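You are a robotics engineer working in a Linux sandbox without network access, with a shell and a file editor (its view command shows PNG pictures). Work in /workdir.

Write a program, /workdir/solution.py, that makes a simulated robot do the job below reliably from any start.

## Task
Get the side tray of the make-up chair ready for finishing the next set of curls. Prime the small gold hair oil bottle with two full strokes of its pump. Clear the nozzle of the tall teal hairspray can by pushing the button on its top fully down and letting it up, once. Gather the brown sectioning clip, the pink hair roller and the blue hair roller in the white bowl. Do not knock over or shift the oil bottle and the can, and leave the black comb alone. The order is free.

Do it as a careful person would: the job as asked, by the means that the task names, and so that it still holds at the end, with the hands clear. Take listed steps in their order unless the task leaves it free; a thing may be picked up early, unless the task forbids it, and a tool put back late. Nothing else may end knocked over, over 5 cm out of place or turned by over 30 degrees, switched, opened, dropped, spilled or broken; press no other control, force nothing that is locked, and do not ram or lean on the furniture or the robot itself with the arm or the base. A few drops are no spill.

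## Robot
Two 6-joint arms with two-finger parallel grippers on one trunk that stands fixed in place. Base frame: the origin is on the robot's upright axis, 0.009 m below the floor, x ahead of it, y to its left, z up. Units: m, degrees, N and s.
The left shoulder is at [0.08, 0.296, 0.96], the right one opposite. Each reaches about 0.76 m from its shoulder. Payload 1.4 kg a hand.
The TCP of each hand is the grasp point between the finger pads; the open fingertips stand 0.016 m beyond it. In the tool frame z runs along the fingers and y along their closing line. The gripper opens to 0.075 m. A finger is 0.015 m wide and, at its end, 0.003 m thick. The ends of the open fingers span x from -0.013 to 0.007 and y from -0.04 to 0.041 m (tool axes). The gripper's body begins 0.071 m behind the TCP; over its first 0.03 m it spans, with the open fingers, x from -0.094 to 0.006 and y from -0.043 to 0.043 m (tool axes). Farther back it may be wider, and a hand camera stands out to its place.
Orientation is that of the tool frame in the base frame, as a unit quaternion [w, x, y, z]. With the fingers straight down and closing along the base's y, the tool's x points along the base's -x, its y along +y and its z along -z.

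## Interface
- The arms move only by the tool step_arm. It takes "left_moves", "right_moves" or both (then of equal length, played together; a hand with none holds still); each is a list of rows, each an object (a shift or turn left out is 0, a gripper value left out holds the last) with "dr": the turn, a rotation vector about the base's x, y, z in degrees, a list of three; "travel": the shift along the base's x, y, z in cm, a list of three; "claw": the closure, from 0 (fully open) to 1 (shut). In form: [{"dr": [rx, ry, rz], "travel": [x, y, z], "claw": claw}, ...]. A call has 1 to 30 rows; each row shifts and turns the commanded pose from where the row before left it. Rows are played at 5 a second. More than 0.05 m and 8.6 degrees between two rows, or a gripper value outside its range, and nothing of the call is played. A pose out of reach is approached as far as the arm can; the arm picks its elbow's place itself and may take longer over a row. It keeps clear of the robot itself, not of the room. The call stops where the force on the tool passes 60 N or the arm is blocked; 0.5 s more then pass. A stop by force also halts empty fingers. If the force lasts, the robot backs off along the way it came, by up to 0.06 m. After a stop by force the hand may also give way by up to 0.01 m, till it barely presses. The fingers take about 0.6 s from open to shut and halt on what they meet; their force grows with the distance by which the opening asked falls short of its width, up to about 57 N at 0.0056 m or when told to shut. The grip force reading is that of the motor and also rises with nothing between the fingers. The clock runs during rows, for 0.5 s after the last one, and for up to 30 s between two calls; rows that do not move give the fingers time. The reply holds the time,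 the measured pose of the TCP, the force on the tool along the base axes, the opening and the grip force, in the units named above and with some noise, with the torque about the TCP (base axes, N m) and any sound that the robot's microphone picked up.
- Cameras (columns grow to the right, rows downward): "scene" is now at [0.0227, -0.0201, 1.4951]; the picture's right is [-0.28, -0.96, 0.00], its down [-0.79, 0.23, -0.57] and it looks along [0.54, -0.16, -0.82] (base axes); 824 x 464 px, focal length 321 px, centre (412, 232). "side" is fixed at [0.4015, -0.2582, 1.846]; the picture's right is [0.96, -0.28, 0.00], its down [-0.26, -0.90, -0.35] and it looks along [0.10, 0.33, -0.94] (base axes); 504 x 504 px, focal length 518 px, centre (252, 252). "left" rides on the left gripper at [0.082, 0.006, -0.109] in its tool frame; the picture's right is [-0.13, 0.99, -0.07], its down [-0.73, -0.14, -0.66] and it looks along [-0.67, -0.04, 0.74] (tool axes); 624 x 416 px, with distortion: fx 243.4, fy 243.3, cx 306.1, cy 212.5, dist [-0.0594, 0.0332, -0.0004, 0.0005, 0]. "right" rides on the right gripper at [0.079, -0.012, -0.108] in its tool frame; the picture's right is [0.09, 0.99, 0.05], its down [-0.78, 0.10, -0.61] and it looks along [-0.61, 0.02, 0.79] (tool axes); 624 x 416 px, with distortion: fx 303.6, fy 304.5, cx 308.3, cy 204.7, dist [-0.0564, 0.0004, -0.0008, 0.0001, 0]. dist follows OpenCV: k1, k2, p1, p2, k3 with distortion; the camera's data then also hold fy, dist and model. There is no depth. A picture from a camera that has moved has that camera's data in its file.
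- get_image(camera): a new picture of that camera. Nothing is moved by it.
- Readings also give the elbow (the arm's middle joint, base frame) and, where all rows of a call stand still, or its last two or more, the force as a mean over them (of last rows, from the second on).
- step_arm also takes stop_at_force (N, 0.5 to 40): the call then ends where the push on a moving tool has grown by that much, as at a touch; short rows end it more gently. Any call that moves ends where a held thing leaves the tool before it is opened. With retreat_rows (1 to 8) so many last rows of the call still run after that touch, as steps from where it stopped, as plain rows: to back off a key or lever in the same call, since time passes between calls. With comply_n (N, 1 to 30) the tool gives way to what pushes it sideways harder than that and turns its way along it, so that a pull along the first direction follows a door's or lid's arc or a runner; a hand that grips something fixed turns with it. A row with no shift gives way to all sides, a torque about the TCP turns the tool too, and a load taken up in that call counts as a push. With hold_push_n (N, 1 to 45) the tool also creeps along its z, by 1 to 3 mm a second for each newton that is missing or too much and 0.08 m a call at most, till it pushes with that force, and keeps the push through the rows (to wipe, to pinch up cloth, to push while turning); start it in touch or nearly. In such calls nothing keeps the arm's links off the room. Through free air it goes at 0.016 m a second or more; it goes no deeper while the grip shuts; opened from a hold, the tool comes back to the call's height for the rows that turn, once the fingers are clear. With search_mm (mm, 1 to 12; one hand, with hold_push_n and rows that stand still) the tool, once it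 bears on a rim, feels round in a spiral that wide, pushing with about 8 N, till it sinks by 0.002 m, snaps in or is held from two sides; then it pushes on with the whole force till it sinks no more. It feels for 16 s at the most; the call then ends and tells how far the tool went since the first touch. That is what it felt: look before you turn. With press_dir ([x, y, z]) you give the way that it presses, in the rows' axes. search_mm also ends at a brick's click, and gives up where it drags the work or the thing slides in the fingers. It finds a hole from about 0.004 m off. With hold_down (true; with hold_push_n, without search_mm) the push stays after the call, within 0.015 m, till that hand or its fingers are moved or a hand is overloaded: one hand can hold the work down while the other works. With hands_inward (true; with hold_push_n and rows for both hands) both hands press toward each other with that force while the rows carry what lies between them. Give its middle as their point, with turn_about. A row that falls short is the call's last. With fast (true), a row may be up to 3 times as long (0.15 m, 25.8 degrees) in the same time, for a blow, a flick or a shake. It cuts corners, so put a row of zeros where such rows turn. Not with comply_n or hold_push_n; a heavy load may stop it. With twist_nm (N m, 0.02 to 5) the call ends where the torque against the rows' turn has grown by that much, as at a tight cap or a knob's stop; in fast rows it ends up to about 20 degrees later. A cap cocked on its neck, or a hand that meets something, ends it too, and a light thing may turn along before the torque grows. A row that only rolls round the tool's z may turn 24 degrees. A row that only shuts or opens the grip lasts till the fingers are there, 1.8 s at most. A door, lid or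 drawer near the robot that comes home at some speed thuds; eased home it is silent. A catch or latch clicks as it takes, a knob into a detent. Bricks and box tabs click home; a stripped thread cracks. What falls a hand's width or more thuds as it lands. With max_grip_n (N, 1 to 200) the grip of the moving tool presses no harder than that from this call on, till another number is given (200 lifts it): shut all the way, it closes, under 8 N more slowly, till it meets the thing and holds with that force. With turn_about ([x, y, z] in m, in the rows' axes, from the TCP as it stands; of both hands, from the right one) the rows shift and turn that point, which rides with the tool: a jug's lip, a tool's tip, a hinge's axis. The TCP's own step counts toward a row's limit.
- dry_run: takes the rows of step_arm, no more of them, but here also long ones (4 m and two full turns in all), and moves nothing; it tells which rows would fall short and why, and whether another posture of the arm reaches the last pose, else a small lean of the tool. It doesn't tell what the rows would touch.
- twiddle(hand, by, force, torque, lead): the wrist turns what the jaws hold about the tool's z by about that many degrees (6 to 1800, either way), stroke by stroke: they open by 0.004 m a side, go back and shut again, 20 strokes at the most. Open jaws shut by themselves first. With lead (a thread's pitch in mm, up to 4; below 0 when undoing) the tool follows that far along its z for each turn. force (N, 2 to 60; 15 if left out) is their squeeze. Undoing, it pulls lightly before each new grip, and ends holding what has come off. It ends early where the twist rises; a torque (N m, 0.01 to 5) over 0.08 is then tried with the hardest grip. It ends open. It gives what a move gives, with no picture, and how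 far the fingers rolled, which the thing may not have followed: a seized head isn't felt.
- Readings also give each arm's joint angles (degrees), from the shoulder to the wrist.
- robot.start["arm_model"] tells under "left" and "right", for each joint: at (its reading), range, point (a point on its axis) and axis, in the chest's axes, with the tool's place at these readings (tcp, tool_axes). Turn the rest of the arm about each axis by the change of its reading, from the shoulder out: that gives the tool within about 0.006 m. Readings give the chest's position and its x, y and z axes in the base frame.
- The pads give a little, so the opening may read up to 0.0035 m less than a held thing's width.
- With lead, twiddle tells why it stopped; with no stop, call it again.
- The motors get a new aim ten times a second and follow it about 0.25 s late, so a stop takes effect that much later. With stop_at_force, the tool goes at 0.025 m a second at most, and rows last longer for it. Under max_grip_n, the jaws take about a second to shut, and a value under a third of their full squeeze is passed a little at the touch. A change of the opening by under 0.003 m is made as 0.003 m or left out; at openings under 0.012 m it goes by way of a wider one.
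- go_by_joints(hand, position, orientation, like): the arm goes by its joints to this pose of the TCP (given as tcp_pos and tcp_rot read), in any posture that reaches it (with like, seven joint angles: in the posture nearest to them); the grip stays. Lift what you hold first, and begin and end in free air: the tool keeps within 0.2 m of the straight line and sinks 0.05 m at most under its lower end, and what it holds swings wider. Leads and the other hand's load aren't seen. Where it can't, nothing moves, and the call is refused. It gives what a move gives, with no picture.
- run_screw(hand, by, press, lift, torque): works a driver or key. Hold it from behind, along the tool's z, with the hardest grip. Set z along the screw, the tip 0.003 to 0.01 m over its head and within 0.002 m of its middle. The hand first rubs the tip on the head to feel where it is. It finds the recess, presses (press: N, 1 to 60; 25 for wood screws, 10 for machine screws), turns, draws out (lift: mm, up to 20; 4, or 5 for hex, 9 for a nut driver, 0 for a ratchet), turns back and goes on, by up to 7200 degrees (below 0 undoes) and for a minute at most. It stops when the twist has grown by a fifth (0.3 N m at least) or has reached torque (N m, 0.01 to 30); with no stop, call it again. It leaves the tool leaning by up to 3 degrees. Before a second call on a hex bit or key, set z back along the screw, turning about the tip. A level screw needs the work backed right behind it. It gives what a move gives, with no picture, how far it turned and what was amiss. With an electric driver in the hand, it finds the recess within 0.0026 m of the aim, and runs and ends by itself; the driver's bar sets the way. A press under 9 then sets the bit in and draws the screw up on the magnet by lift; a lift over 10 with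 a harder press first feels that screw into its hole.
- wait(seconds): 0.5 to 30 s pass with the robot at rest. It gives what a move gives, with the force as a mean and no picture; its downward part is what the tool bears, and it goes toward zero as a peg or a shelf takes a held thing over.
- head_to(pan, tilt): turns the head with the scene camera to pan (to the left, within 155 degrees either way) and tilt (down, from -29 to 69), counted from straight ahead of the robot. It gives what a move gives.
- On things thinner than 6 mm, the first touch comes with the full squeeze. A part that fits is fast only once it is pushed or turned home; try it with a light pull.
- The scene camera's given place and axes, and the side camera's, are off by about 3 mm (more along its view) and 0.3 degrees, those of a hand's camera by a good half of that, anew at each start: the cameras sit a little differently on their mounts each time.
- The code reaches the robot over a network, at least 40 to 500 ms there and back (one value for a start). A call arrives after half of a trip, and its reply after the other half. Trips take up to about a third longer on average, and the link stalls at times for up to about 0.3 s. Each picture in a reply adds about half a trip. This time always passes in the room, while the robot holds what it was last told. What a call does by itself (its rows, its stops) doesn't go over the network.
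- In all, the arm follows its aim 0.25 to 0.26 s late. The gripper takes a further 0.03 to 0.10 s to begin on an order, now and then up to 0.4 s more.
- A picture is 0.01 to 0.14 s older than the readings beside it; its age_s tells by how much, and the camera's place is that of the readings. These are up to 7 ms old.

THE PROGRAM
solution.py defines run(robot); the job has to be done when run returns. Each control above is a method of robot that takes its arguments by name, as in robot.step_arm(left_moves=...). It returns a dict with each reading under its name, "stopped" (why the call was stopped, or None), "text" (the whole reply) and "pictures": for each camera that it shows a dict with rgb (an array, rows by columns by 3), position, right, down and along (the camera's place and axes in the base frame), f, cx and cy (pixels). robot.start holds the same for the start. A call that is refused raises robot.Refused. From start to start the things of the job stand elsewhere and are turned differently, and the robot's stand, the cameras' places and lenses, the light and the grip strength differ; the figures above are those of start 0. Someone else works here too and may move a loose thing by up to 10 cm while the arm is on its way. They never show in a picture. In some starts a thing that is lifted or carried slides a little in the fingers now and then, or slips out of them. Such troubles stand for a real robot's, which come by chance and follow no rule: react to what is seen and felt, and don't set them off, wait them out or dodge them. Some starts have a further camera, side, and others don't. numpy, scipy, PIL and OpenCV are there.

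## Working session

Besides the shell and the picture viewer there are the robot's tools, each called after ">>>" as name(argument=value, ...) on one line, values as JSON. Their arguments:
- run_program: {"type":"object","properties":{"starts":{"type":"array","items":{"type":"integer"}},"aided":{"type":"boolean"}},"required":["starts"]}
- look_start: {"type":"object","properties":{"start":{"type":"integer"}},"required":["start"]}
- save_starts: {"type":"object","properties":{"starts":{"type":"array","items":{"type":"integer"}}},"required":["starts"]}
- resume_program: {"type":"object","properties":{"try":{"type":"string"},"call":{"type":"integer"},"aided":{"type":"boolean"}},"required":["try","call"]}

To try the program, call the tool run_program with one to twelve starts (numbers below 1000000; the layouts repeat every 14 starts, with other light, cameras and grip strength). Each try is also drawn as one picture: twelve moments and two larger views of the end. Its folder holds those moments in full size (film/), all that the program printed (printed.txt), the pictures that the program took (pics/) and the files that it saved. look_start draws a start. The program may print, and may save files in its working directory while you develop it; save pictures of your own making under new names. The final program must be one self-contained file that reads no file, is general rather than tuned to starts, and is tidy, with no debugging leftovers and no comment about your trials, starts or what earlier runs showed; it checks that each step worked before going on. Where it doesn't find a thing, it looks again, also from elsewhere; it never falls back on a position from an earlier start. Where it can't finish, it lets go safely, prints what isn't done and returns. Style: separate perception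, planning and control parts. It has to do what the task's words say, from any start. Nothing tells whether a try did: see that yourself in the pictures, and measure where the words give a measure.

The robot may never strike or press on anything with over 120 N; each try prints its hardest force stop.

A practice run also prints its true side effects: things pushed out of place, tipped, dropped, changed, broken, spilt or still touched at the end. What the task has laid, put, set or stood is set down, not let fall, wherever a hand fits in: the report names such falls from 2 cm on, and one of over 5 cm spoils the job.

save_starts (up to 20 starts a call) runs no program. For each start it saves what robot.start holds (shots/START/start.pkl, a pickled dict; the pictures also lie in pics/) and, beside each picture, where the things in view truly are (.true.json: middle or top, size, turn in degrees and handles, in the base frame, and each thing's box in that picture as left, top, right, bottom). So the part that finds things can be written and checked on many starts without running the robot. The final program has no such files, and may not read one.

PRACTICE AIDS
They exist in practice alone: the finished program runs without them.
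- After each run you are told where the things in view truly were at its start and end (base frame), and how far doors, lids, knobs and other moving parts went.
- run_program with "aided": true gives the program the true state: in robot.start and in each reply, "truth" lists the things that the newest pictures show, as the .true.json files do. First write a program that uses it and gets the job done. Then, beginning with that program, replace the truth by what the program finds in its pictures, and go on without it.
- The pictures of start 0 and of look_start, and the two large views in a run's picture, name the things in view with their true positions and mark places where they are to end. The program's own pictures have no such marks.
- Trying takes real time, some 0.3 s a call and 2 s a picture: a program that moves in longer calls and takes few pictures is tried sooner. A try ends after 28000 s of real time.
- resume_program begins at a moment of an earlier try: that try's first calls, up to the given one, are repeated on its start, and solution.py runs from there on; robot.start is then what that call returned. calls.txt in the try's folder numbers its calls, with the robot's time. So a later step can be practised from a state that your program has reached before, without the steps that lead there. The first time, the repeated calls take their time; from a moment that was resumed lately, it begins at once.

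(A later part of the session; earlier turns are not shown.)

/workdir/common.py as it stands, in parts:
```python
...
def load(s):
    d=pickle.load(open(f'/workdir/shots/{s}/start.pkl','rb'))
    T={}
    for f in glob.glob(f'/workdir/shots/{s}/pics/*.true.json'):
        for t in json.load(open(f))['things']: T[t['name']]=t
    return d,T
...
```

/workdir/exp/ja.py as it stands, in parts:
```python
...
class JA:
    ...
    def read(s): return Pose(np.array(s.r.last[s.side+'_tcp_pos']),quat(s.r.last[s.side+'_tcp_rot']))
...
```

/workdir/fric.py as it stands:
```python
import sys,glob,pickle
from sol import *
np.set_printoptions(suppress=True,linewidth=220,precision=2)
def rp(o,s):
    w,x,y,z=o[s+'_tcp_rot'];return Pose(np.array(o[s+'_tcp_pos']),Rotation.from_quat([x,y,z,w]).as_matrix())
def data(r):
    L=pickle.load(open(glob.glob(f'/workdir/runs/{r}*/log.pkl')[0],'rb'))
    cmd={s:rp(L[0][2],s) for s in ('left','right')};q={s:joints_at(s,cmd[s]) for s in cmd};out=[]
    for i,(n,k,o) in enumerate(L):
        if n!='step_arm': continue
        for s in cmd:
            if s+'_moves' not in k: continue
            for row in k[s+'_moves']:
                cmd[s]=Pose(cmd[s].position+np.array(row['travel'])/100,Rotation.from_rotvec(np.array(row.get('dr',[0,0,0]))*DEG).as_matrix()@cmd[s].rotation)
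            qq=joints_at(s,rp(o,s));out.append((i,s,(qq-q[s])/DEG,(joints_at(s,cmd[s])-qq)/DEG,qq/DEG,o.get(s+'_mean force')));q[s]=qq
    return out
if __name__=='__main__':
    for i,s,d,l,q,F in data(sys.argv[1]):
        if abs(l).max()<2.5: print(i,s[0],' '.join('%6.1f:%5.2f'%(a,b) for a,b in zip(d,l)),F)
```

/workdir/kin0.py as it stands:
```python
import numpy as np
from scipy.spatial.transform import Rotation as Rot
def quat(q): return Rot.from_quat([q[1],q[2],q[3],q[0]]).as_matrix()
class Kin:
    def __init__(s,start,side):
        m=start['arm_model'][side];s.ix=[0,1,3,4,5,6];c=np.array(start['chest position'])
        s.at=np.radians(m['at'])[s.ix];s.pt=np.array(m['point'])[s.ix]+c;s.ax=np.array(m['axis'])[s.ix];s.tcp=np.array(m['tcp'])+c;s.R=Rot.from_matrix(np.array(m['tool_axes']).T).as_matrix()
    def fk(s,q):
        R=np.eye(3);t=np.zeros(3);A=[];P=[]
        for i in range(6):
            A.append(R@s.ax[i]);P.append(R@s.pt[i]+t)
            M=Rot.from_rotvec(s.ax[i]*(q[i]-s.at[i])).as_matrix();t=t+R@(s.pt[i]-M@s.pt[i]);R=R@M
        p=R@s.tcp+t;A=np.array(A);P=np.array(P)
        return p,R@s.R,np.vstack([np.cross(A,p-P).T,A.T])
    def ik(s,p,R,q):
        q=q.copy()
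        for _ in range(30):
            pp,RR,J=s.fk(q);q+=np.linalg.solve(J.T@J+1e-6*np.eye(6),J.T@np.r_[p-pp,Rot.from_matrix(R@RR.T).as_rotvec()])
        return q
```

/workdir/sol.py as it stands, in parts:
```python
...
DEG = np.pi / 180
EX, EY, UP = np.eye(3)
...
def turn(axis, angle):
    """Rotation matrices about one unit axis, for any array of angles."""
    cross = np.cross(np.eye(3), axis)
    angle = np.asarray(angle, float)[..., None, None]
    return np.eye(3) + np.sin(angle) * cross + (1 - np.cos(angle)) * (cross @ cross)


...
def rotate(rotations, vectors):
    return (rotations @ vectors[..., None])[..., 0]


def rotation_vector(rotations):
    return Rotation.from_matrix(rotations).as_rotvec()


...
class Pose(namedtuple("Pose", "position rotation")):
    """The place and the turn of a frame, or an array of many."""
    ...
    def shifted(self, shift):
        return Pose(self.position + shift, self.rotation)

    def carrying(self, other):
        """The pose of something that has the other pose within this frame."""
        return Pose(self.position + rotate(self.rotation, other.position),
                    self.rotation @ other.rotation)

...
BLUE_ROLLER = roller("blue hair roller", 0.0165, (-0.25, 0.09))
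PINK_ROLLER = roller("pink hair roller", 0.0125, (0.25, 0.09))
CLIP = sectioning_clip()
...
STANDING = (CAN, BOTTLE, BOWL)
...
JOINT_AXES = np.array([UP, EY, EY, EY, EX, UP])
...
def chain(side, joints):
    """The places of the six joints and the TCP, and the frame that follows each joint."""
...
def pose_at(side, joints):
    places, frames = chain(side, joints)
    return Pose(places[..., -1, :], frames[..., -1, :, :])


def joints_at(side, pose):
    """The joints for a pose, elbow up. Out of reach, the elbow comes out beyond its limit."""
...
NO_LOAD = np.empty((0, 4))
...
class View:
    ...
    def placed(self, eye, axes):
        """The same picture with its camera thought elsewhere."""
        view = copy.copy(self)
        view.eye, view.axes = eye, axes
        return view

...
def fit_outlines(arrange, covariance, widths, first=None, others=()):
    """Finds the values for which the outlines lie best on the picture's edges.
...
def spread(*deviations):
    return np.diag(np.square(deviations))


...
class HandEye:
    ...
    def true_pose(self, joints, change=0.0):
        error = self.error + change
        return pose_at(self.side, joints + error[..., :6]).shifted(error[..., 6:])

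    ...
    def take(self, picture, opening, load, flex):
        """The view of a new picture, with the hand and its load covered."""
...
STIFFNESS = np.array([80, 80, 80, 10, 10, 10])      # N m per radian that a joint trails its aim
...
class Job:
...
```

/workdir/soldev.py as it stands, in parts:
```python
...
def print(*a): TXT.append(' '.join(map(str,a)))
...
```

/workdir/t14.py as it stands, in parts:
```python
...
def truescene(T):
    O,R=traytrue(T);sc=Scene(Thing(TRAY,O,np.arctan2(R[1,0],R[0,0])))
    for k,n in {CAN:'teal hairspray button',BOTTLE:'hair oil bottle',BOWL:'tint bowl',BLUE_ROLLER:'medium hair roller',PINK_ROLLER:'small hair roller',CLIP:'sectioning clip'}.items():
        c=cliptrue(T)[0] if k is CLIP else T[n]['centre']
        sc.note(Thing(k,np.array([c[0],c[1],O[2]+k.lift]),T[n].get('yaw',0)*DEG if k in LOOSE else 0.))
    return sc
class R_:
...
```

```bash
cd /workdir && export OMP_NUM_THREADS=1 && cat > t16.py <<'E'
from fric import *
from t14 import truescene,R_
import re
from scipy.optimize import least_squares
def looks(run):
    L=pickle.load(open(f'runs/{run}/log.pkl','rb'));job=Job(R_(L[0][2]));T={t['name']:t for t in L[0][2]['truth']}
    errs={int(m[1]):np.r_[np.array(m[2].split(),float)*DEG,np.array(m[3].split(),float)/1000] for m in re.finditer(r'#(\d+) look . t=\d+ err \[([^]]*)\] \[([^]]*)\]',open(f'runs/{run}/dev.txt').read())}
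    tray=truescene(T).tray;out={'left':[],'right':[]};last=L[0][2];cmd={s:rp(last,s) for s in out}
    for i,(n,k,o) in enumerate(L):
        T.update({t['name']:t for t in o.get('truth',[])})
        if n=='step_arm':
            last=o
            for s in cmd:
                for row in k.get(s+'_moves',[]): cmd[s]=Pose(cmd[s].position+np.array(row['travel'])/100,Rotation.from_rotvec(np.array(row.get('dr',[0,0,0]))*DEG).as_matrix()@cmd[s].rotation)
        if i not in errs: continue
        s=k['camera'];arm=job.arms[s];arm.reply=last;eye=arm.eye;eye.error=errs[i]
        lag=joints_at(s,cmd[s])-arm.joints
        if abs(lag).max()>2.5*DEG: continue
        v=eye.take(o['pictures'][s],arm.opening,NO_LOAD,0);sc=truescene(T)
        N={BLUE_ROLLER:'medium hair roller',PINK_ROLLER:'small hair roller',CLIP:'sectioning clip'}
        things=[t for kk,t in sc.things.items() if kk in STANDING or T[N[kk]]['centre'][2]<tray.position[2]+kk.lift+.002]+[tray]
        P=eye.true_pose(eye.joints)
        def pose(x): return Pose(P.position+x[:3],Rotation.from_rotvec(x[3:]).as_matrix()@P.rotation)
        f=fit_outlines(lambda x:(v.placed(*pose(x).carrying(eye.mount)),things),spread(*[.006]*3,*[.02]*3),(6,4,3,2,1.4,1,1))
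        out[s].append((i,eye.joints,pose(f.values),f.covariance+spread(*[.001]*3,*[.003]*3),lag))
    return out
def grav(s,q):
    pl,fr=chain(s,q);ax=rotate(fr,JOINT_AXES);t=np.zeros(6)
    for link,m,c in ((1,1.3,(pl[1]+pl[2])/2),(2,1.0,(pl[2]+pl[3])/2),(3,.8,(pl[3]+pl[4])/2),(5,1.0,pl[5]+fr[5]@(0,0,.06))):
        for j in range(link+1): t[j]+=ax[j]@np.cross(c-pl[j],(0,0,-9.8*m))
    return t
def one(run):
  txt=''
  for s,D in looks(run).items():
    if len(D)<6: continue
    q0=np.mean([d[1] for d in D],0);G=[grav(s,d[1]) for d in D];W=[np.linalg.inv(np.linalg.cholesky(d[3])) for d in D]
    def raw(x):
        r=[]
        for (i,q,P,C,lag),g in zip(D,G):
            M=pose_at(s,q+x[:6]+x[9:15]*(q-q0)+x[15]*g/STIFFNESS-.056*lag).shifted(x[6:9]).carrying(Pose(x[16:19],Rotation.from_rotvec(x[19:22]).as_matrix()))
            r.append(np.r_[P.position-M.position,rotation_vector(P.rotation@M.rotation.T)])
        return np.array(r)
    for name,sg,sf,sm in (('off',1e-6,1e-6,.005),('flex',1e-6,.1,.005),('gain',.03,.1,.005),('mount',1e-6,.1,.06)):
        sig=np.r_[[.05]*6,[.004]*3,[sg]*6,sf,[.002]*3,[sm]*3]
        f=least_squares(lambda x:np.r_[np.concatenate([w@r for w,r in zip(W,raw(x*sig))]),x],np.zeros(22),loss='soft_l1');x=f.x*sig
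        txt+=f'{run} {s} n{len(D)} {name} cost {f.cost:.0f} off {(x[:6]/DEG).round(1)} b{(x[6:9]*1e3).round()} gain {(x[9:15]*100).round(1)} flex {x[15]:.3f} m {(x[16:19]*1e3).round()} {(x[19:]/DEG).round(1)}\n'
    if run=='015_start2':
        for (i,q,P,C,lag) in D:
            M=pose_at(s,q);txt+=f'{i} {(q/DEG).round()} {((P.position-M.position)@turn(UP,q[0])*1000).round(1)} {(rotation_vector(P.rotation@M.rotation.T)@turn(UP,q[0])/DEG).round(1)} {(np.sqrt(np.diag(C))[:3]*1000).round(1)}\n'
  return txt
if __name__=='__main__':
    from multiprocessing import Pool
    for t in Pool(2).imap(one,sys.argv[1:]): print(t)
E
python t16.py 014_start10 015_start2 015_start4 015_start7 015_start12 015_start3 | sed -E 's/ +/ /g'
```

```text
014_start10 right n25 off cost 78 off [ 0.2 -0.1 -0.1 -2.5 1.6 -0.1] b[-13. 2. -0.] gain [-0. 0. -0. 0. -0. 0.] flex 0.000 m [-1. -0. 1.] [-0.4 -0. 0. ]
014_start10 right n25 flex cost 78 off [ 0.2 -0.2 -0.1 -2.5 1.6 -0.1] b[-13. 2. -0.] gain [-0. 0. -0. 0. -0. 0.] flex 0.004 m [-1. -0. 1.] [-0.4 -0. 0. ]
014_start10 right n25 gain cost 63 off [ 0.2 0.4 -1.9 -1.8 1.6 -0.2] b[-16. 1. -1.] gain [-1.1 2. 2. 0.5 -0.5 0.6] flex 0.043 m [-1. -0. 0.] [-0.3 -0. 0. ]
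014_start10 right n25 mount cost 77 off [ 0.2 -0.3 -0. -2.5 1.6 -0.1] b[-13. 2. -0.] gain [-0. 0. -0. 0. -0. 0.] flex 0.009 m [-1. -0. 1.] [-0.5 -0. 0. ]

015_start2 left n18 off cost 40 off [ 0.3 0.1 0.6 -0.2 1. 3.2] b[ 1. -0. 3.] gain [-0. 0. -0. -0. -0. -0.] flex 0.000 m [-0. -1. 0.] [-0. -0.1 0. ]
015_start2 left n18 flex cost 33 off [ 0.2 -1.5 1. -0.3 0.8 3.1] b[ 4. 0. -0.] gain [-0. 0. -0. 0. -0. -0.] flex 0.080 m [-0. -1. 1.] [ 0.1 -0.2 0. ]
015_start2 left n18 gain cost 29 off [ 0.1 -1.9 1.2 -0.6 0.8 3. ] b[ 5. 0. -1.] gain [-0.3 0.8 0.6 1.1 0.1 -0.2] flex 0.104 m [-1. -1. 0.] [ 0.1 -0.1 0. ]
015_start2 left n18 mount cost 33 off [ 0.2 -1.5 0.9 -0.2 0.8 1.5] b[ 4. 0. -0.] gain [-0. 0. -0. 0. -0. -0.] flex 0.081 m [-0. 0. 1.] [ 0.1 -0.2 1.6]
241 [-13. 42. 55. 70. 7. -63.] [-2. 2.8 0.1] [ 0. 0.1 -2.5] [1.1 1. 1.1]
243 [-18. 32. 88. 55. 13. 65.] [-0.5 2.5 -1.3] [-0.7 -0.5 -2.6] [1. 1.1 1.1]
246 [-14. 34. 83. 52. -20. -64.] [-3.8 -0.2 -0.8] [-0.3 1.1 -3.2] [1. 1.1 1.1]
249 [-14. 37. 89. 43. -21. -62.] [-3.1 -1.1 -1.3] [ 0.1 1.1 -2.6] [1. 1. 1.]
254 [-25. 52. 58. 33. -13. -41.] [-1.5 4.4 -2.9] [ 1.2 1.4 -2.8] [1. 1. 1.]
260 [-25. 53. 58. 32. -13. -40.] [-1.9 4.4 -4.3] [ 1.3 1.4 -2.9] [1. 1. 1.]
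262 [-22. 37. 81. 45. 16. 59.] [-1.4 0.4 -1.1] [ 0.4 -0.5 -2.8] [1. 1. 1.]
265 [-19. 39. 90. 32. 24. 61.] [-2.1 1.3 0.2] [ 0.3 -1.1 -2.7] [1. 1.1 1. ]
270 [-27. 49. 63. 31. -28. -35.] [-1.6 2.3 -3.1] [ 1. 2. -2.9] [1. 1. 1.]
272 [-28. 52. 59. 32. -32. -19.] [-1. 5.1 -3.2] [ 0.9 2.1 -2.6] [1. 1. 1.]
279 [-29. 53. 57. 34. -32. -19.] [-0.4 3.9 -4.1] [ 0.9 2.3 -2.5] [1. 1. 1.]
281 [-6. 36. 88. 25. 20. 27.] [ 0. 1. -1.1] [ 0.6 -0.4 -2.8] [1.1 1.1 1.1]
283 [-24. 23. 89. 49. -11. 103.] [ 0.1 -1.3 -1.8] [ 0.1 1.1 -2.6] [1.1 1.2 1.2]
285 [-12. 44. 69. 44. 5. 30.] [ 1. -0.5 -0.9] [ 0.5 0.2 -3. ] [1.1 1.1 1.1]
287 [-8. 33. 93. 19. 14. 30.] [ 0.6 0.4 -1.3] [ 0.9 -0.2 -2.9] [1.1 1.1 1.1]
291 [-7. 39. 97. 8. 16. 31.] [ 1.1 -0.6 -0.8] [ 0.7 -0.5 -2.9] [1.1 1. 1. ]
296 [-26. 51. 57. 36. -16. -24.] [-0.3 1.2 -3. ] [ 1.1 1.4 -3.1] [1. 1. 1.]
302 [-25. 53. 49. 44. -16. -24.] [-0.2 1.4 -3.6] [ 1. 1.5 -3. ] [1.1 1. 1.1]
015_start2 right n33 off cost 136 off [ 0.1 1.4 10.4 -15.2 -0.5 1. ] b[-5. -7. 55.] gain [-0. 0. -0. 0. 0. -0.] flex 0.000 m [-1. 5. 0.] [ 0.3 -0. -0. ]
015_start2 right n33 flex cost 107 off [ 0.6 -8.5 4.8 -11.8 0.2 1.2] b[ -9. -10. 14.] gain [-0. 0. -0. 0. -0. -0.] flex 0.520 m [ 1. 3. 13.] [-0.1 -0.1 -0. ]
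015_start2 right n33 gain cost 55 off [-0. -2.4 7.6 -6. -0.3 0.9] b[-1. 2. 1.] gain [ 0.5 8.3 1.4 -1.6 1.2 -1.9] flex -0.111 m [-0. 1. 0.] [-0. -0.1 -0. ]
015_start2 right n33 mount cost 105 off [ 0.6 -9.3 3.9 -10.2 3.1 2.8] b[-10. -5. 9.] gain [-0. 0. -0. 0. -0. -0.] flex 0.554 m [-0. 5. 15.] [-2.9 -0.6 -1.5]
3 [ 36. 49. 51. 50. -7. -12.] [2.3 7.7 7.7] [ 0.9 -3.9 -0.8] [1. 1. 1.]
5 [20. 48. 63. 14. -0. -2.] [-4.6 5.8 15.9] [ 0.9 -3.7 -0.1] [1.3 1.1 1. ]
12 [20. 63. 41. 20. 0. -1.] [1.9 5.1 9.2] [ 1.1 -3.3 0.3] [1.2 1. 1. ]
18 [20. 61. 42. 21. -0. -1.] [3.5 6.2 6.9] [ 0.9 -3.5 -0.3] [1.2 1. 1. ]
23 [20. 61. 43. 20. 0. -1.] [0.9 2.5 9.2] [ 1. -3.2 -0. ] [1.2 1. 1. ]
26 [21. 61. 43. 20. 0. -1.] [0.6 1.9 9. ] [ 1. -3.2 -0.2] [1.2 1. 1. ]
38 [21. 63. 41. 19. 0. -1.] [1.8 2.1 9.4] [ 1. -3.4 -0.1] [1.2 1. 1. ]
41 [21. 47. 63. 14. -0. -1.] [-6. 2.7 16.6] [ 0.9 -3.9 -0.5] [1.3 1.1 1.1]
54 [21. 61. 42. 22. -0. -1.] [1.6 3.6 8.3] [ 0.9 -3.2 -0.3] [1.2 1. 1. ]
60 [20. 61. 42. 21. -0. -1.] [1.9 4.7 9. ] [ 0.9 -3.2 -0.2] [1.2 1. 1. ]
69 [21. 63. 42. 18. 0. -1.] [1.5 3.8 9.8] [ 1. -3.5 -0.2] [1.2 1. 1. ]
72 [20. 48. 62. 14. -0. -1.] [-4.4 4.4 15.5] [ 0.9 -3.9 -0.3] [1.3 1.1 1.1]
79 [20. 62. 41. 20. -0. -1.] [2.3 4.7 8.9] [ 1. -3.5 -0.2] [1.2 1. 1. ]
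85 [20. 62. 41. 21. -0. -1.] [4.7 6.1 6.6] [ 1. -3.5 -0.2] [1.2 1. 1. ]
89 [20. 61. 43. 19. -0. -1.] [1.2 4.4 8.4] [ 0.9 -3.2 -0.3] [1.2 1. 1. ]
102 [20. 62. 42. 17. -0. -1.] [1.5 4.3 9.9] [ 0.9 -3.5 -0.3] [1.2 1. 1. ]
105 [20. 48. 61. 15. -0. -1.] [-4.4 5.7 15.6] [ 0.9 -3.7 -0.5] [1.3 1.1 1.1]
112 [20. 63. 40. 21. -0. -1.] [2.8 6. 8.5] [ 0.9 -3.5 -0.1] [1.2 1. 1. ]
118 [20. 62. 41. 22. -0. -1.] [2.5 6. 7.8] [ 0.9 -3.3 -0.2] [1.2 1. 1. ]
124 [20. 61. 42. 20. -0. -1.] [1.7 6.4 8.9] [ 0.7 -3.2 -0.2] [1.2 1. 1. ]
135 [20. 62. 42. 18. -0. -1.] [1.5 5.6 9.7] [ 0.9 -3.5 -0.2] [1.2 1. 1. ]
141 [20. 48. 61. 15. -1. -1.] [-5.4 4.8 16.2] [ 0.9 -3.7 -0.4] [1.3 1.1 1.1]
148 [20. 62. 42. 19. -0. -1.] [1.6 3.6 9.8] [ 1.1 -3.5 0.1] [1.2 1. 1. ]
154 [20. 61. 43. 20. 0. -1.] [0.9 2.6 8.8] [ 1. -3.2 -0.3] [1.2 1. 1. ]
166 [21. 62. 43. 18. 1. -1.] [ 1. 1.8 10.4] [ 1. -3.4 -0.2] [1.2 1. 1. ]
169 [20. 48. 61. 15. -0. -1.] [-5.6 3.8 16.8] [ 0.9 -3.6 -0.7] [1.3 1.1 1.1]
176 [20. 62. 42. 20. -0. -1.] [3.1 4. 8.3] [ 1.1 -3.5 -0. ] [1.2 1. 1. ]
182 [20. 61. 43. 20. 0. -1.] [1.2 2.9 8.6] [ 1. -3.3 -0.2] [1.2 1. 1. ]
188 [20. 61. 43. 20. -0. -1.] [1.1 2.9 9.4] [ 0.9 -3.3 -0.3] [1.2 1. 1. ]
195 [20. 62. 43. 19. -0. -1.] [4. 3.6 8.6] [ 1. -3.5 0. ] [1.2 1. 1. ]
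203 [24. 44. 63. -2. -0. -2.] [-7.3 3.7 19.4] [ 0.8 -4.2 0.1] [2.2 1.9 1.4]
216 [25. 59. 41. 4. -0. -2.] [-2.7 1.7 12. ] [ 1.9 -3. -0. ] [1.6 1.3 1.1]
223 [25. 59. 41. 3. -0. -2.] [-2.7 1.8 13.3] [ 1.9 -3. -0. ] [1.6 1.3 1.1]

015_start4 right n31 off cost 72 off [ 0.2 -0.4 1.1 2.1 -0.3 -0.6] b[11. -2. 1.] gain [-0. 0. -0. 0. -0. 0.] flex 0.000 m [-1. -2. -1.] [-0.1 0. 0. ]
015_start4 right n31 flex cost 71 off [ 0.2 -0.7 1. 2.2 -0.2 -0.6] b[11. -2. 1.] gain [-0. 0. -0. 0. -0. 0.] flex 0.023 m [-1. -2. 0.] [-0.2 -0. 0. ]
015_start4 right n31 gain cost 56 off [-0.1 -1. 0.8 2.2 -0.3 -0.8] b[11. 0. -1.] gain [-0.9 0.9 1. 1. -0.3 0.8] flex 0.057 m [-2. -2. -0.] [-0.1 -0.1 0. ]
015_start4 right n31 mount cost 71 off [ 0.2 -0.7 1. 2.2 -0.2 -1.4] b[11. -2. 1.] gain [-0. 0. -0. 0. -0. 0.] flex 0.026 m [-1. -1. 0.] [-0.2 -0. 0.8]

015_start7 right n27 off cost 153 off [-0.7 2.6 -1.3 1.6 1.9 -1.9] b[2. 5. 3.] gain [-0. 0. -0. 0. -0. 0.] flex -0.000 m [ 1. 4. -6.] [-0.7 0.4 -0. ]
015_start7 right n27 flex cost 153 off [-0.7 3.1 -1.1 1.6 1.9 -1.9] b[2. 5. 3.] gain [-0. 0. -0. 0. -0. 0.] flex -0.048 m [ 1. 5. -8.] [-0.8 0.5 -0. ]
015_start7 right n27 gain cost 95 off [-0.7 0.1 -1. 3. 1.8 -2.1] b[ 6. 6. -3.] gain [-1.5 3.2 3.4 2.5 -3.6 1.5] flex 0.080 m [-3. 4. -1.] [-0.8 -0.6 -0. ]
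015_start7 right n27 mount cost 149 off [-0.8 3.3 -1. 1.6 2. 0.9] b[1. 5. 3.] gain [-0. 0. -0. 0. -0. 0.] flex -0.064 m [ 1. 3. -8.] [-0.8 0.5 -2.9]

015_start12 left n27 off cost 87 off [-0.4 0. 1.2 -2. -1. -1.7] b[-4. 1. 5.] gain [-0. 0. -0. -0. 0. 0.] flex 0.000 m [-1. 1. -1.] [-0.3 0.2 -0. ]
015_start12 left n27 flex cost 81 off [-0.5 -0.7 1.3 -2. -1.1 -1.7] b[-3. 1. 6.] gain [-0. 0. 0. -0. 0. 0.] flex 0.048 m [-1. 1. 1.] [-0.2 0.1 -0. ]
015_start12 left n27 gain cost 77 off [-0.6 -0.9 1. -1.1 -1.1 -1.8] b[-2. 1. 2.] gain [-0.4 1.3 0.2 -1. -0.3 0.1] flex 0.010 m [-1. 0. 1.] [-0.3 0.1 -0. ]
015_start12 left n27 mount cost 81 off [-0.5 -0.7 1.3 -2. -1.1 -0.8] b[-3. 1. 6.] gain [-0. 0. 0. -0. 0. 0.] flex 0.046 m [-1. -0. 0.] [-0.3 0.2 -1. ]

015_start3 left n18 off cost 27 off [-0.4 0.3 1. 0.6 -2.3 -0.6] b[ 8. -1. 5.] gain [ 0. 0. -0. -0. -0. 0.] flex 0.000 m [ 1. 0. -1.] [ 0.2 0. -0. ]
015_start3 left n18 flex cost 23 off [-0.6 -0.8 0.9 0.6 -2.2 -0.7] b[ 9. -1. 3.] gain [ 0. 0. -0. 0. -0. 0.] flex 0.065 m [1. 1. 0.] [ 0.1 -0.1 -0. ]
015_start3 left n18 gain cost 23 off [-0.6 -0.9 1.1 0.6 -2.2 -0.7] b[10. -1. 3.] gain [ 0. 0.1 0. 0.2 -0.3 0. ] flex 0.064 m [1. 1. 0.] [ 0.1 -0.1 -0. ]
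015_start3 left n18 mount cost 23 off [-0.6 -0.8 0.8 0.7 -2.2 -0.1] b[ 9. -1. 3.] gain [ 0. 0. -0. 0. -0. 0.] flex 0.066 m [1. 0. 0.] [ 0.1 -0.1 -0.6]
015_start3 right n10 off cost 11 off [-0.5 0. 0.6 -1.3 -0.3 1.9] b[-5. 1. 2.] gain [-0. 0. -0. 0. -0. 0.] flex 0.000 m [-1. 0. 0.] [0.1 0.1 0. ]
015_start3 right n10 flex cost 11 off [-0.5 -0.2 0.3 -1.4 -0.3 1.9] b[-5. 2. 2.] gain [-0. 0. -0. 0. -0. 0.] flex 0.029 m [-1. -0. 0.] [0.1 0. 0. ]
015_start3 right n10 gain cost 8 off [-0. -0. 0.1 -0.6 0. 2.3] b[-5. -1. 1.] gain [-0.7 0.7 0.3 -0.2 -2.8 1.5] flex 0.004 m [-2. 0. 1.] [-0. -0. 0.]
015_start3 right n10 mount cost 11 off [-0.4 -0.6 0.4 -1.5 -0.7 0.7] b[-5. 1. 1.] gain [-0. 0. -0. 0. -0. 0.] flex 0.044 m [-1. -0. 0.] [0.5 0. 1.2]
```

```bash
cd /workdir && cat > pv.sh <<'E'
#!/bin/bash
for r in "$@"; do echo "== $r"; grep -E "push|tip|^[a-oq-z]" /workdir/runs/$r/dev.txt | sed -E 's/ +/ /g; s/\[ /[/g; s/ scale.*//' | awk '/push/{printf "\n%s",$0;next}{printf " |%s",$0}' | cut -c1-220; echo; done
E
chmod +x pv.sh; ./pv.sh 015_start3 015_start4 015_start7 015_start12 | grep -vE "push (14|21|28)"
```

```text
== 015_start3
 | tip [-1.6 -1.2 4.5]
 #16 push 0.0/39.1 F [0.46, 0.15, 2.73] lag [0. 1.3 0. 0.3 0.1 -0.2] [(-0.0, [0.561, -0.164, 0.899])] | tip [-2. -1.2 1. ]
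 #18 push 7.0/39.1 F [2.13, 1.09, 10.35] lag [-0.1 3.7 1.8 2.7 -0.7 -0. ] [(-0.0, [0.562, -0.164, 0.899])] | tip [-2.2 -1. 0.4]
 #26 push 35.0/39.1 F [-1.48, -0.32, 33.59] lag [-0. 12.8 7.2 13.2 -3.7 0. ] [(0.007, [0.562, -0.164, 0.892])] | tip [-1.7 -1.4 -7.6]
 #28 push 39.1/39.1 F [-2.12, -0.81, 37.22] lag [-0.1 14.1 8.5 14.4 -4.2 0.1] [(0.007, [0.562, -0.164, 0.892])] | tip [-1.5 -1.3 -7.4]
 #30 push 0.0/39.1 F [-4.12, -1.39, 0.83] lag [-0. 0.7 1.1 -0.5 0. 0. ] [(-0.0, [0.562, -0.164, 0.899])]
 #34 push 0.0/39.1 F [5.8, 2.28, 0.02] lag [-0.1 -1.1 0.5 -0.3 -0. -0. ] [(-0.0, [0.562, -0.164, 0.899])] | tip [-2.4 -1. 7.9] | tip [-0.3 -1.9 4.8]
 #43 push 0.0/38.9 F [-4.2, -1.41, -0.23] lag [0.2 1.1 -0.8 0.5 0. 0.1] [(-0.0, [0.562, -0.164, 0.899])] | tip [-2.5 -1.3 0.8]
 #45 push 7.0/38.9 F [-2.95, -0.62, 7.35] lag [0.1 3.3 1.4 2.5 -0.9 0.1] [(-0.0, [0.562, -0.164, 0.899])] | tip [-2.6 -1.2 0.6]
 #53 push 35.0/38.9 F [3.6, 0.94, 32.97] lag [0.1 12.3 7.2 12.7 -4.1 0.3] [(0.007, [0.562, -0.164, 0.892])] | tip [-2.4 -1.5 -7.5]
 #55 push 38.9/38.9 F [-1.77, -1.11, 35.16] lag [0. 13.4 8.6 13.7 -4.6 0.1] [(0.007, [0.562, -0.164, 0.892])] | tip [-2.4 -1.4 -7.5]
 #57 push 0.0/38.9 F [-2.51, -0.86, 0.08] lag [0. 0.6 0.1 -0.1 -0.5 0.3] [(-0.0, [0.563, -0.164, 0.899])]
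 #59 push 0.0/38.9 F [4.72, 1.62, -0.02] lag [0.1 -1.1 0.6 -0.5 -0.1 -0. ] [(-0.0, [0.563, -0.164, 0.899])] | tip [1.3 1.2 5.4]
 #70 push 0.0/18.1 F [-3.93, -0.84, 1.01] lag [0.1 1. 0.3 0.6 0.4 -0.1] [(-0.0, [0.621, -0.138, 1.005])] | tip [3.2 2.4 0.6]
 #72 push 4.0/18.1 F [-1.75, -0.83, 5.62] lag [0.1 2.5 1.5 6. 0.4 0. ] [(0.003, [0.621, -0.138, 1.002])] | tip [2.7 2.2 -3. ]
 #74 push 8.0/18.1 F [-2.19, -0.74, 8.43] lag [-0.1 4.1 2.9 11. 0.1 0. ] [(0.003, [0.621, -0.138, 1.002])] | tip [2.9 2.1 -2.6]
 #76 push 0.0/18.1 F [-0.12, 0.08, 0.82] lag [-0.1 0.8 0.1 1.6 -0.1 -0. ] [(0.0006, [0.621, -0.138, 1.004])]
 #80 push 0.0/18.1 F [3.58, 1.14, -1.19] lag [-0.1 -1.1 0.1 0.1 0. -0. ] [(-0.0, [0.621, -0.138, 1.005])] |gather: the hand did not get a steady view of the white bowl |gather: no hand can get there |gather: no hand can 

== 015_start4
 | tip [-0.1 -3.2 4.8]
 #18 push 0.0/61.3 F [-2.65, 0.88, 1.27] lag [-0.1 1.2 -0.3 0.1 0. -0.3] [(-0.0, [0.536, -0.393, 0.911])] | tip [-0.2 -3.5 1.2]
 #20 push 7.0/61.3 F [5.36, -0.78, 9.19] lag [-0.1 2.6 1.1 1. 0.7 -0.5] [(0.007, [0.536, -0.393, 0.904])] | tip [-0.1 -3.5 -6. ]
 #24 push 0.0/61.3 F [-0.06, 0.95, 1.57] lag [-0.1 0.3 0.6 -0.3 0.1 -0.1] [(0.0027, [0.536, -0.393, 0.908])]
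 #26 push 0.0/61.3 F [6.44, -1.66, 0.71] lag [-0.1 -1.2 0.8 -0.4 -0. -0.2] [(-0.0, [0.536, -0.393, 0.911])] | tip [1. -4. 5.9]
 #33 push 0.0/61.5 F [-6.28, 1.78, -1.16] lag [-0.1 1.2 -0.7 0.5 -0. -0.1] [(-0.0, [0.536, -0.393, 0.911])] | tip [-0.1 -4.4 2.2]
 #35 push 7.0/61.5 F [-3.34, 1.41, 4.8] lag [-0. 2.5 0.5 1.4 0.7 -0.4] [(0.007, [0.536, -0.393, 0.904])] | tip [0. -4.2 -6.1]
 #39 push 0.0/61.5 F [-3.61, 0.92, 0.34] lag [-0.1 0. 0.8 -0.6 0. -0.2] [(0.0018, [0.536, -0.393, 0.909])]
 #41 push 0.0/61.5 F [6.26, -1.67, 0.51] lag [-0.1 -1.3 0.8 -0.7 0.1 -0.2] [(-0.0, [0.536, -0.393, 0.911])] | tip [-2. 0.9 7.1] | tip [-0.2 0.8 5.1]
 #62 push 0.0/18.8 F [-1.94, -0.53, 2.67] lag [0. 1.1 0.3 1.8 -0.2 -0.1] [(0.0014, [0.569, -0.336, 1.015])] | tip [10.4 0.1 -2.1] |work: the fingers are off the middle of the hairspray button | tip [-0.1 0.2 3.3]
 #81 push 0.0/18.8 F [-3.71, -0.08, 1.39] lag [0.1 1.1 -0. 1.9 0.1 0. ] [(0.0008, [0.569, -0.336, 1.016])] | tip [5.4 0.4 -0.6]
 #83 push 4.0/18.8 F [-2.85, 0.2, 4.1] lag [0.1 2.2 1.5 6.7 0.1 -0.1] [(0.003, [0.569, -0.336, 1.014])] | tip [6.3 0.7 -3.1]
 #85 push 0.0/18.8 F [-2.12, 0.07, 0.06] lag [0.1 0.9 0.2 1.9 0. -0.1] [(0.001, [0.569, -0.336, 1.016])] |work: the fingers are off the middle of the hairspray button | tip [-0.3 1.4 6.4]
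 #96 push 0.0/18.8 F [-3.67, 0.0, 0.92] lag [0. 1. 0.2 0.5 -0. -0.1] [(-0.0, [0.569, -0.336, 1.017])] | tip [3.2 1. 0.3]
 #98 push 4.0/18.8 F [0.0, -0.19, 5.91] lag [0. 2.1 1.5 5.6 -0. -0.1] [(0.003, [0.569, -0.336, 1.014])] | tip [3.3 1. -2.6]
 #100 push 8.0/18.8 F [-2.41, -0.09, 8.66] lag [-0. 3.3 3.1 10.6 -0.1 -0.2] [(0.003, [0.569, -0.336, 1.014])] | tip [4.1 1. -2.9]
 #102 push 0.0/18.8 F [0.23, -0.68, 1.01] lag [-0.2 0.6 0.3 1.2 -0.3 -0.2] [(-0.0, [0.569, -0.336, 1.017])]
 #105 push 0.0/18.8 F [4.34, -0.74, 0.53] lag [-0. -0.8 0.3 0.2 -0.1 -0.2] [(-0.0, [0.569, -0.336, 1.017])]

== 015_start7
 | tip [-1.3 -4.3 9.2]
 #20 push 0.0/52.6 F [-7.7, -2.95, -1.56] lag [-0. 1.1 -0.4 0.4 0.1 0. ] [(-0.0, [0.513, -0.095, 0.907])] | tip [-1.7 -4.2 -1.3]
 #22 push 7.0/52.6 F [0.78, 0.24, 9.04] lag [-0. 3.4 1. 1.6 0.8 -0.2] [(-0.0, [0.513, -0.095, 0.907])] | tip [-1.5 -4.1 -1.2]
 #30 push 35.0/52.6 F [-3.09, -0.66, 31.08] lag [-0.2 11.3 6.5 6.1 3.7 -1. ] [(0.0057, [0.513, -0.095, 0.901])] | tip [-1.3 -4. -7.2]
 #32 push 42.0/52.6 F [2.54, 1.94, 38.96] lag [-0.3 13.5 7.9 7.4 4.4 -1.2] [(0.007, [0.513, -0.096, 0.9])] | tip [-1.5 -4.4 -8.6]
 #34 push 46.0/52.6 F [0.18, 0.88, 41.58] lag [-0.3 15. 8.4 8.3 4.8 -1.3] [(0.007, [0.513, -0.096, 0.9])] | tip [-1.5 -4.2 -8.5]
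 #36 push 0.0/52.6 F [-2.1, -0.88, 0.75] lag [-0. 0.9 0. 0. 0.1 -0.1] [(-0.0, [0.513, -0.096, 0.907])]
 #39 push 0.0/52.6 F [6.06, 2.48, 0.65] lag [-0. -0.8 -0.2 0.1 0.3 -0.1] [(-0.0, [0.513, -0.096, 0.907])] | tip [-1.3 -2.7 -0.9] | tip [-1.7 -1.9 7.2]
 #59 push 0.0/53.2 F [5.2, 2.14, 4.92] lag [0.2 1.1 0.3 -0.2 0.1 0.1] [(-0.0, [0.513, -0.095, 0.907])] | tip [-2.7 -1.6 -1.2]
 #61 push 7.0/53.2 F [3.09, 0.62, 11.06] lag [0.1 3.3 1.7 1. 0.7 -0.1] [(-0.0, [0.513, -0.095, 0.907])] | tip [-2.6 -1.6 -1.5]
 #69 push 35.0/53.2 F [-1.17, -0.46, 32.15] lag [0.1 11.7 6.4 5.9 3.7 -0.9] [(0.0058, [0.513, -0.095, 0.901])] | tip [-2.4 -1.3 -7.1]
 #71 push 42.0/53.2 F [-3.08, -0.99, 37.09] lag [0.1 13.5 8.4 6.6 4.5 -1. ] [(0.007, [0.513, -0.095, 0.9])] | tip [-2.7 -1.5 -8.4]
 #73 push 46.0/53.2 F [-0.12, 0.8, 42.88] lag [-0. 15.2 8.5 7.9 4.9 -1.2] [(0.007, [0.513, -0.095, 0.9])] | tip [-2.7 -1.5 -8.9]
 #75 push 0.0/53.2 F [-2.23, -0.82, 1.16] lag [0.2 1.2 -0. 0.1 0.1 -0. ] [(-0.0, [0.513, -0.095, 0.907])]
 #79 push 0.0/53.2 F [8.72, 3.48, 1.76] lag [0.2 -0.7 -0.6 0.5 0.1 -0. ] [(-0.0, [0.513, -0.095, 0.907])] | tip [0.9 2.1 7. ] | tip [-0.2 0.5 5.2]
 #99 push 0.0/18.5 F [-3.6, -2.18, 0.32] lag [-0. 1.1 -0.1 1.6 0.5 0. ] [(-0.0, [0.539, -0.035, 1.013])] | tip [6.3 -0.6 0.6] |work: the fingers are off the middle of the hairspray button | tip [1.7 0.1 6.1]
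 #111 push 0.0/18.4 F [-3.93, -2.23, 0.82] lag [0. 1. -0.1 0.9 0. -0.2] [(-0.0, [0.539, -0.035, 1.013])] | tip [5.1 -0. 0.5]
 #113 push 4.0/18.4 F [-2.95, -1.05, 4.18] lag [-0.1 2.4 1.2 6.5 0. -0.1] [(-0.0, [0.539, -0.035, 1.013])] | tip [5.4 0.4 0.5]
 #115 push 8.0/18.4 F [-1.22, 0.02, 9.03] lag [-0. 3.7 3.3 10.5 0.2 0. ] [(0.0016, [0.539, -0.035, 1.011])] | tip [5. -0.3 -1.5]
 #117 push 12.0/18.4 F [-1.23, 0.22, 13.0] lag [0.2 5. 4.5 16. 0.5 0.1] [(0.003, [0.539, -0.035, 1.01])] | tip [5.8 -3.1 -3.1]
 #119 push 0.0/18.4 F [0.63, -0.1, 1.63] lag [0.2 0.5 0.5 0.9 0.1 -0.1] [(-0.0, [0.539, -0.035, 1.013])] |work: the fingers are off the middle of the hairspray button

== 015_start12
 | tip [0.1 -0.1 7.4]
 #16 push 0.0/28.1 F [0.39, 0.04, 1.7] lag [-0.3 1. -0.2 0.2 -0.3 0.1] [(-0.0, [0.599, 0.078, 0.915])] | tip [-0.1 0.4 -0.5]
 #18 push 7.0/28.1 F [-1.95, 1.55, 7.18] lag [-0.2 3.7 2. 4.5 0.4 -0. ] [(-0.0, [0.599, 0.078, 0.915])] | tip [-0. 0.3 -0.7]
 #28 push 0.0/28.1 F [0.41, -0.01, 1.28] lag [-0.1 1.3 -0.8 0.9 0.1 -0. ] [(-0.0, [0.6, 0.077, 0.915])]
 #31 push 0.0/28.1 F [-4.03, 2.11, -2.84] lag [-0.2 -1.2 0.5 -0.3 -0. -0.1] [(-0.0, [0.599, 0.077, 0.915])] | tip [0.6 -0. 8.2]
 #41 push 0.0/28.1 F [-0.52, 0.3, 2.41] lag [-0.1 1.3 -0.1 0.5 0.1 -0.1] [(-0.0, [0.601, 0.077, 0.916])] | tip [0. -0.3 -0.4]
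 #43 push 7.0/28.1 F [-2.92, 1.68, 7.43] lag [-0.1 3.9 2.3 4.3 0.7 -0.3] [(-0.0, [0.599, 0.077, 0.915])] | tip [-0.1 -0.1 -0.7]
 #53 push 0.0/28.1 F [-4.83, 2.3, 0.25] lag [-0.1 0.9 0.6 -0. 0.1 0.2] [(-0.0, [0.601, 0.076, 0.916])]
 #57 push 0.0/28.1 F [-2.16, 0.98, -2.88] lag [-0.2 -1. -0.1 -0. -0.2 -0.1] [(-0.0, [0.599, 0.077, 0.915])] | tip [-3.2 -0.7 1.1] | tip [-0.7 0.8 5.5]
 #77 push 0.0/18.2 F [-3.12, 0.84, 1.04] lag [0.1 1.2 -0.1 0.7 0.1 0.1] [(-0.0, [0.623, 0.139, 1.021])] | tip [3.3 0.6 0.7]
 #79 push 4.0/18.2 F [-2.53, 0.55, 4.73] lag [-0. 2.8 1.2 6. 0.1 0.1] [(0.0001, [0.623, 0.139, 1.021])] | tip [3.1 0.7 0.5]
 #81 push 8.0/18.2 F [-2.33, 0.9, 9.24] lag [0. 4.1 2.7 11.1 -0. 0.1] [(0.0029, [0.623, 0.139, 1.018])] | tip [3.2 0.8 -2.4]
 #83 push 12.0/18.2 F [-1.46, -0.43, 12.25] lag [-0. 5.5 4.5 15.7 0. 0.1] [(0.003, [0.623, 0.139, 1.018])] | tip [3.7 0.9 -2.9]
 #85 push 0.0/18.2 F [-4.52, 1.09, -0.61] lag [0.1 0.6 0.3 1.3 0. 0.1] [(-0.0, [0.623, 0.139, 1.021])]
 #88 push 0.0/18.2 F [3.62, -1.03, -1.11] lag [0. -0.9 0.6 -0.4 0.1 0.2] [(-0.0, [0.623, 0.139, 1.021])] |gather: the brown sectioning clip has moved
```

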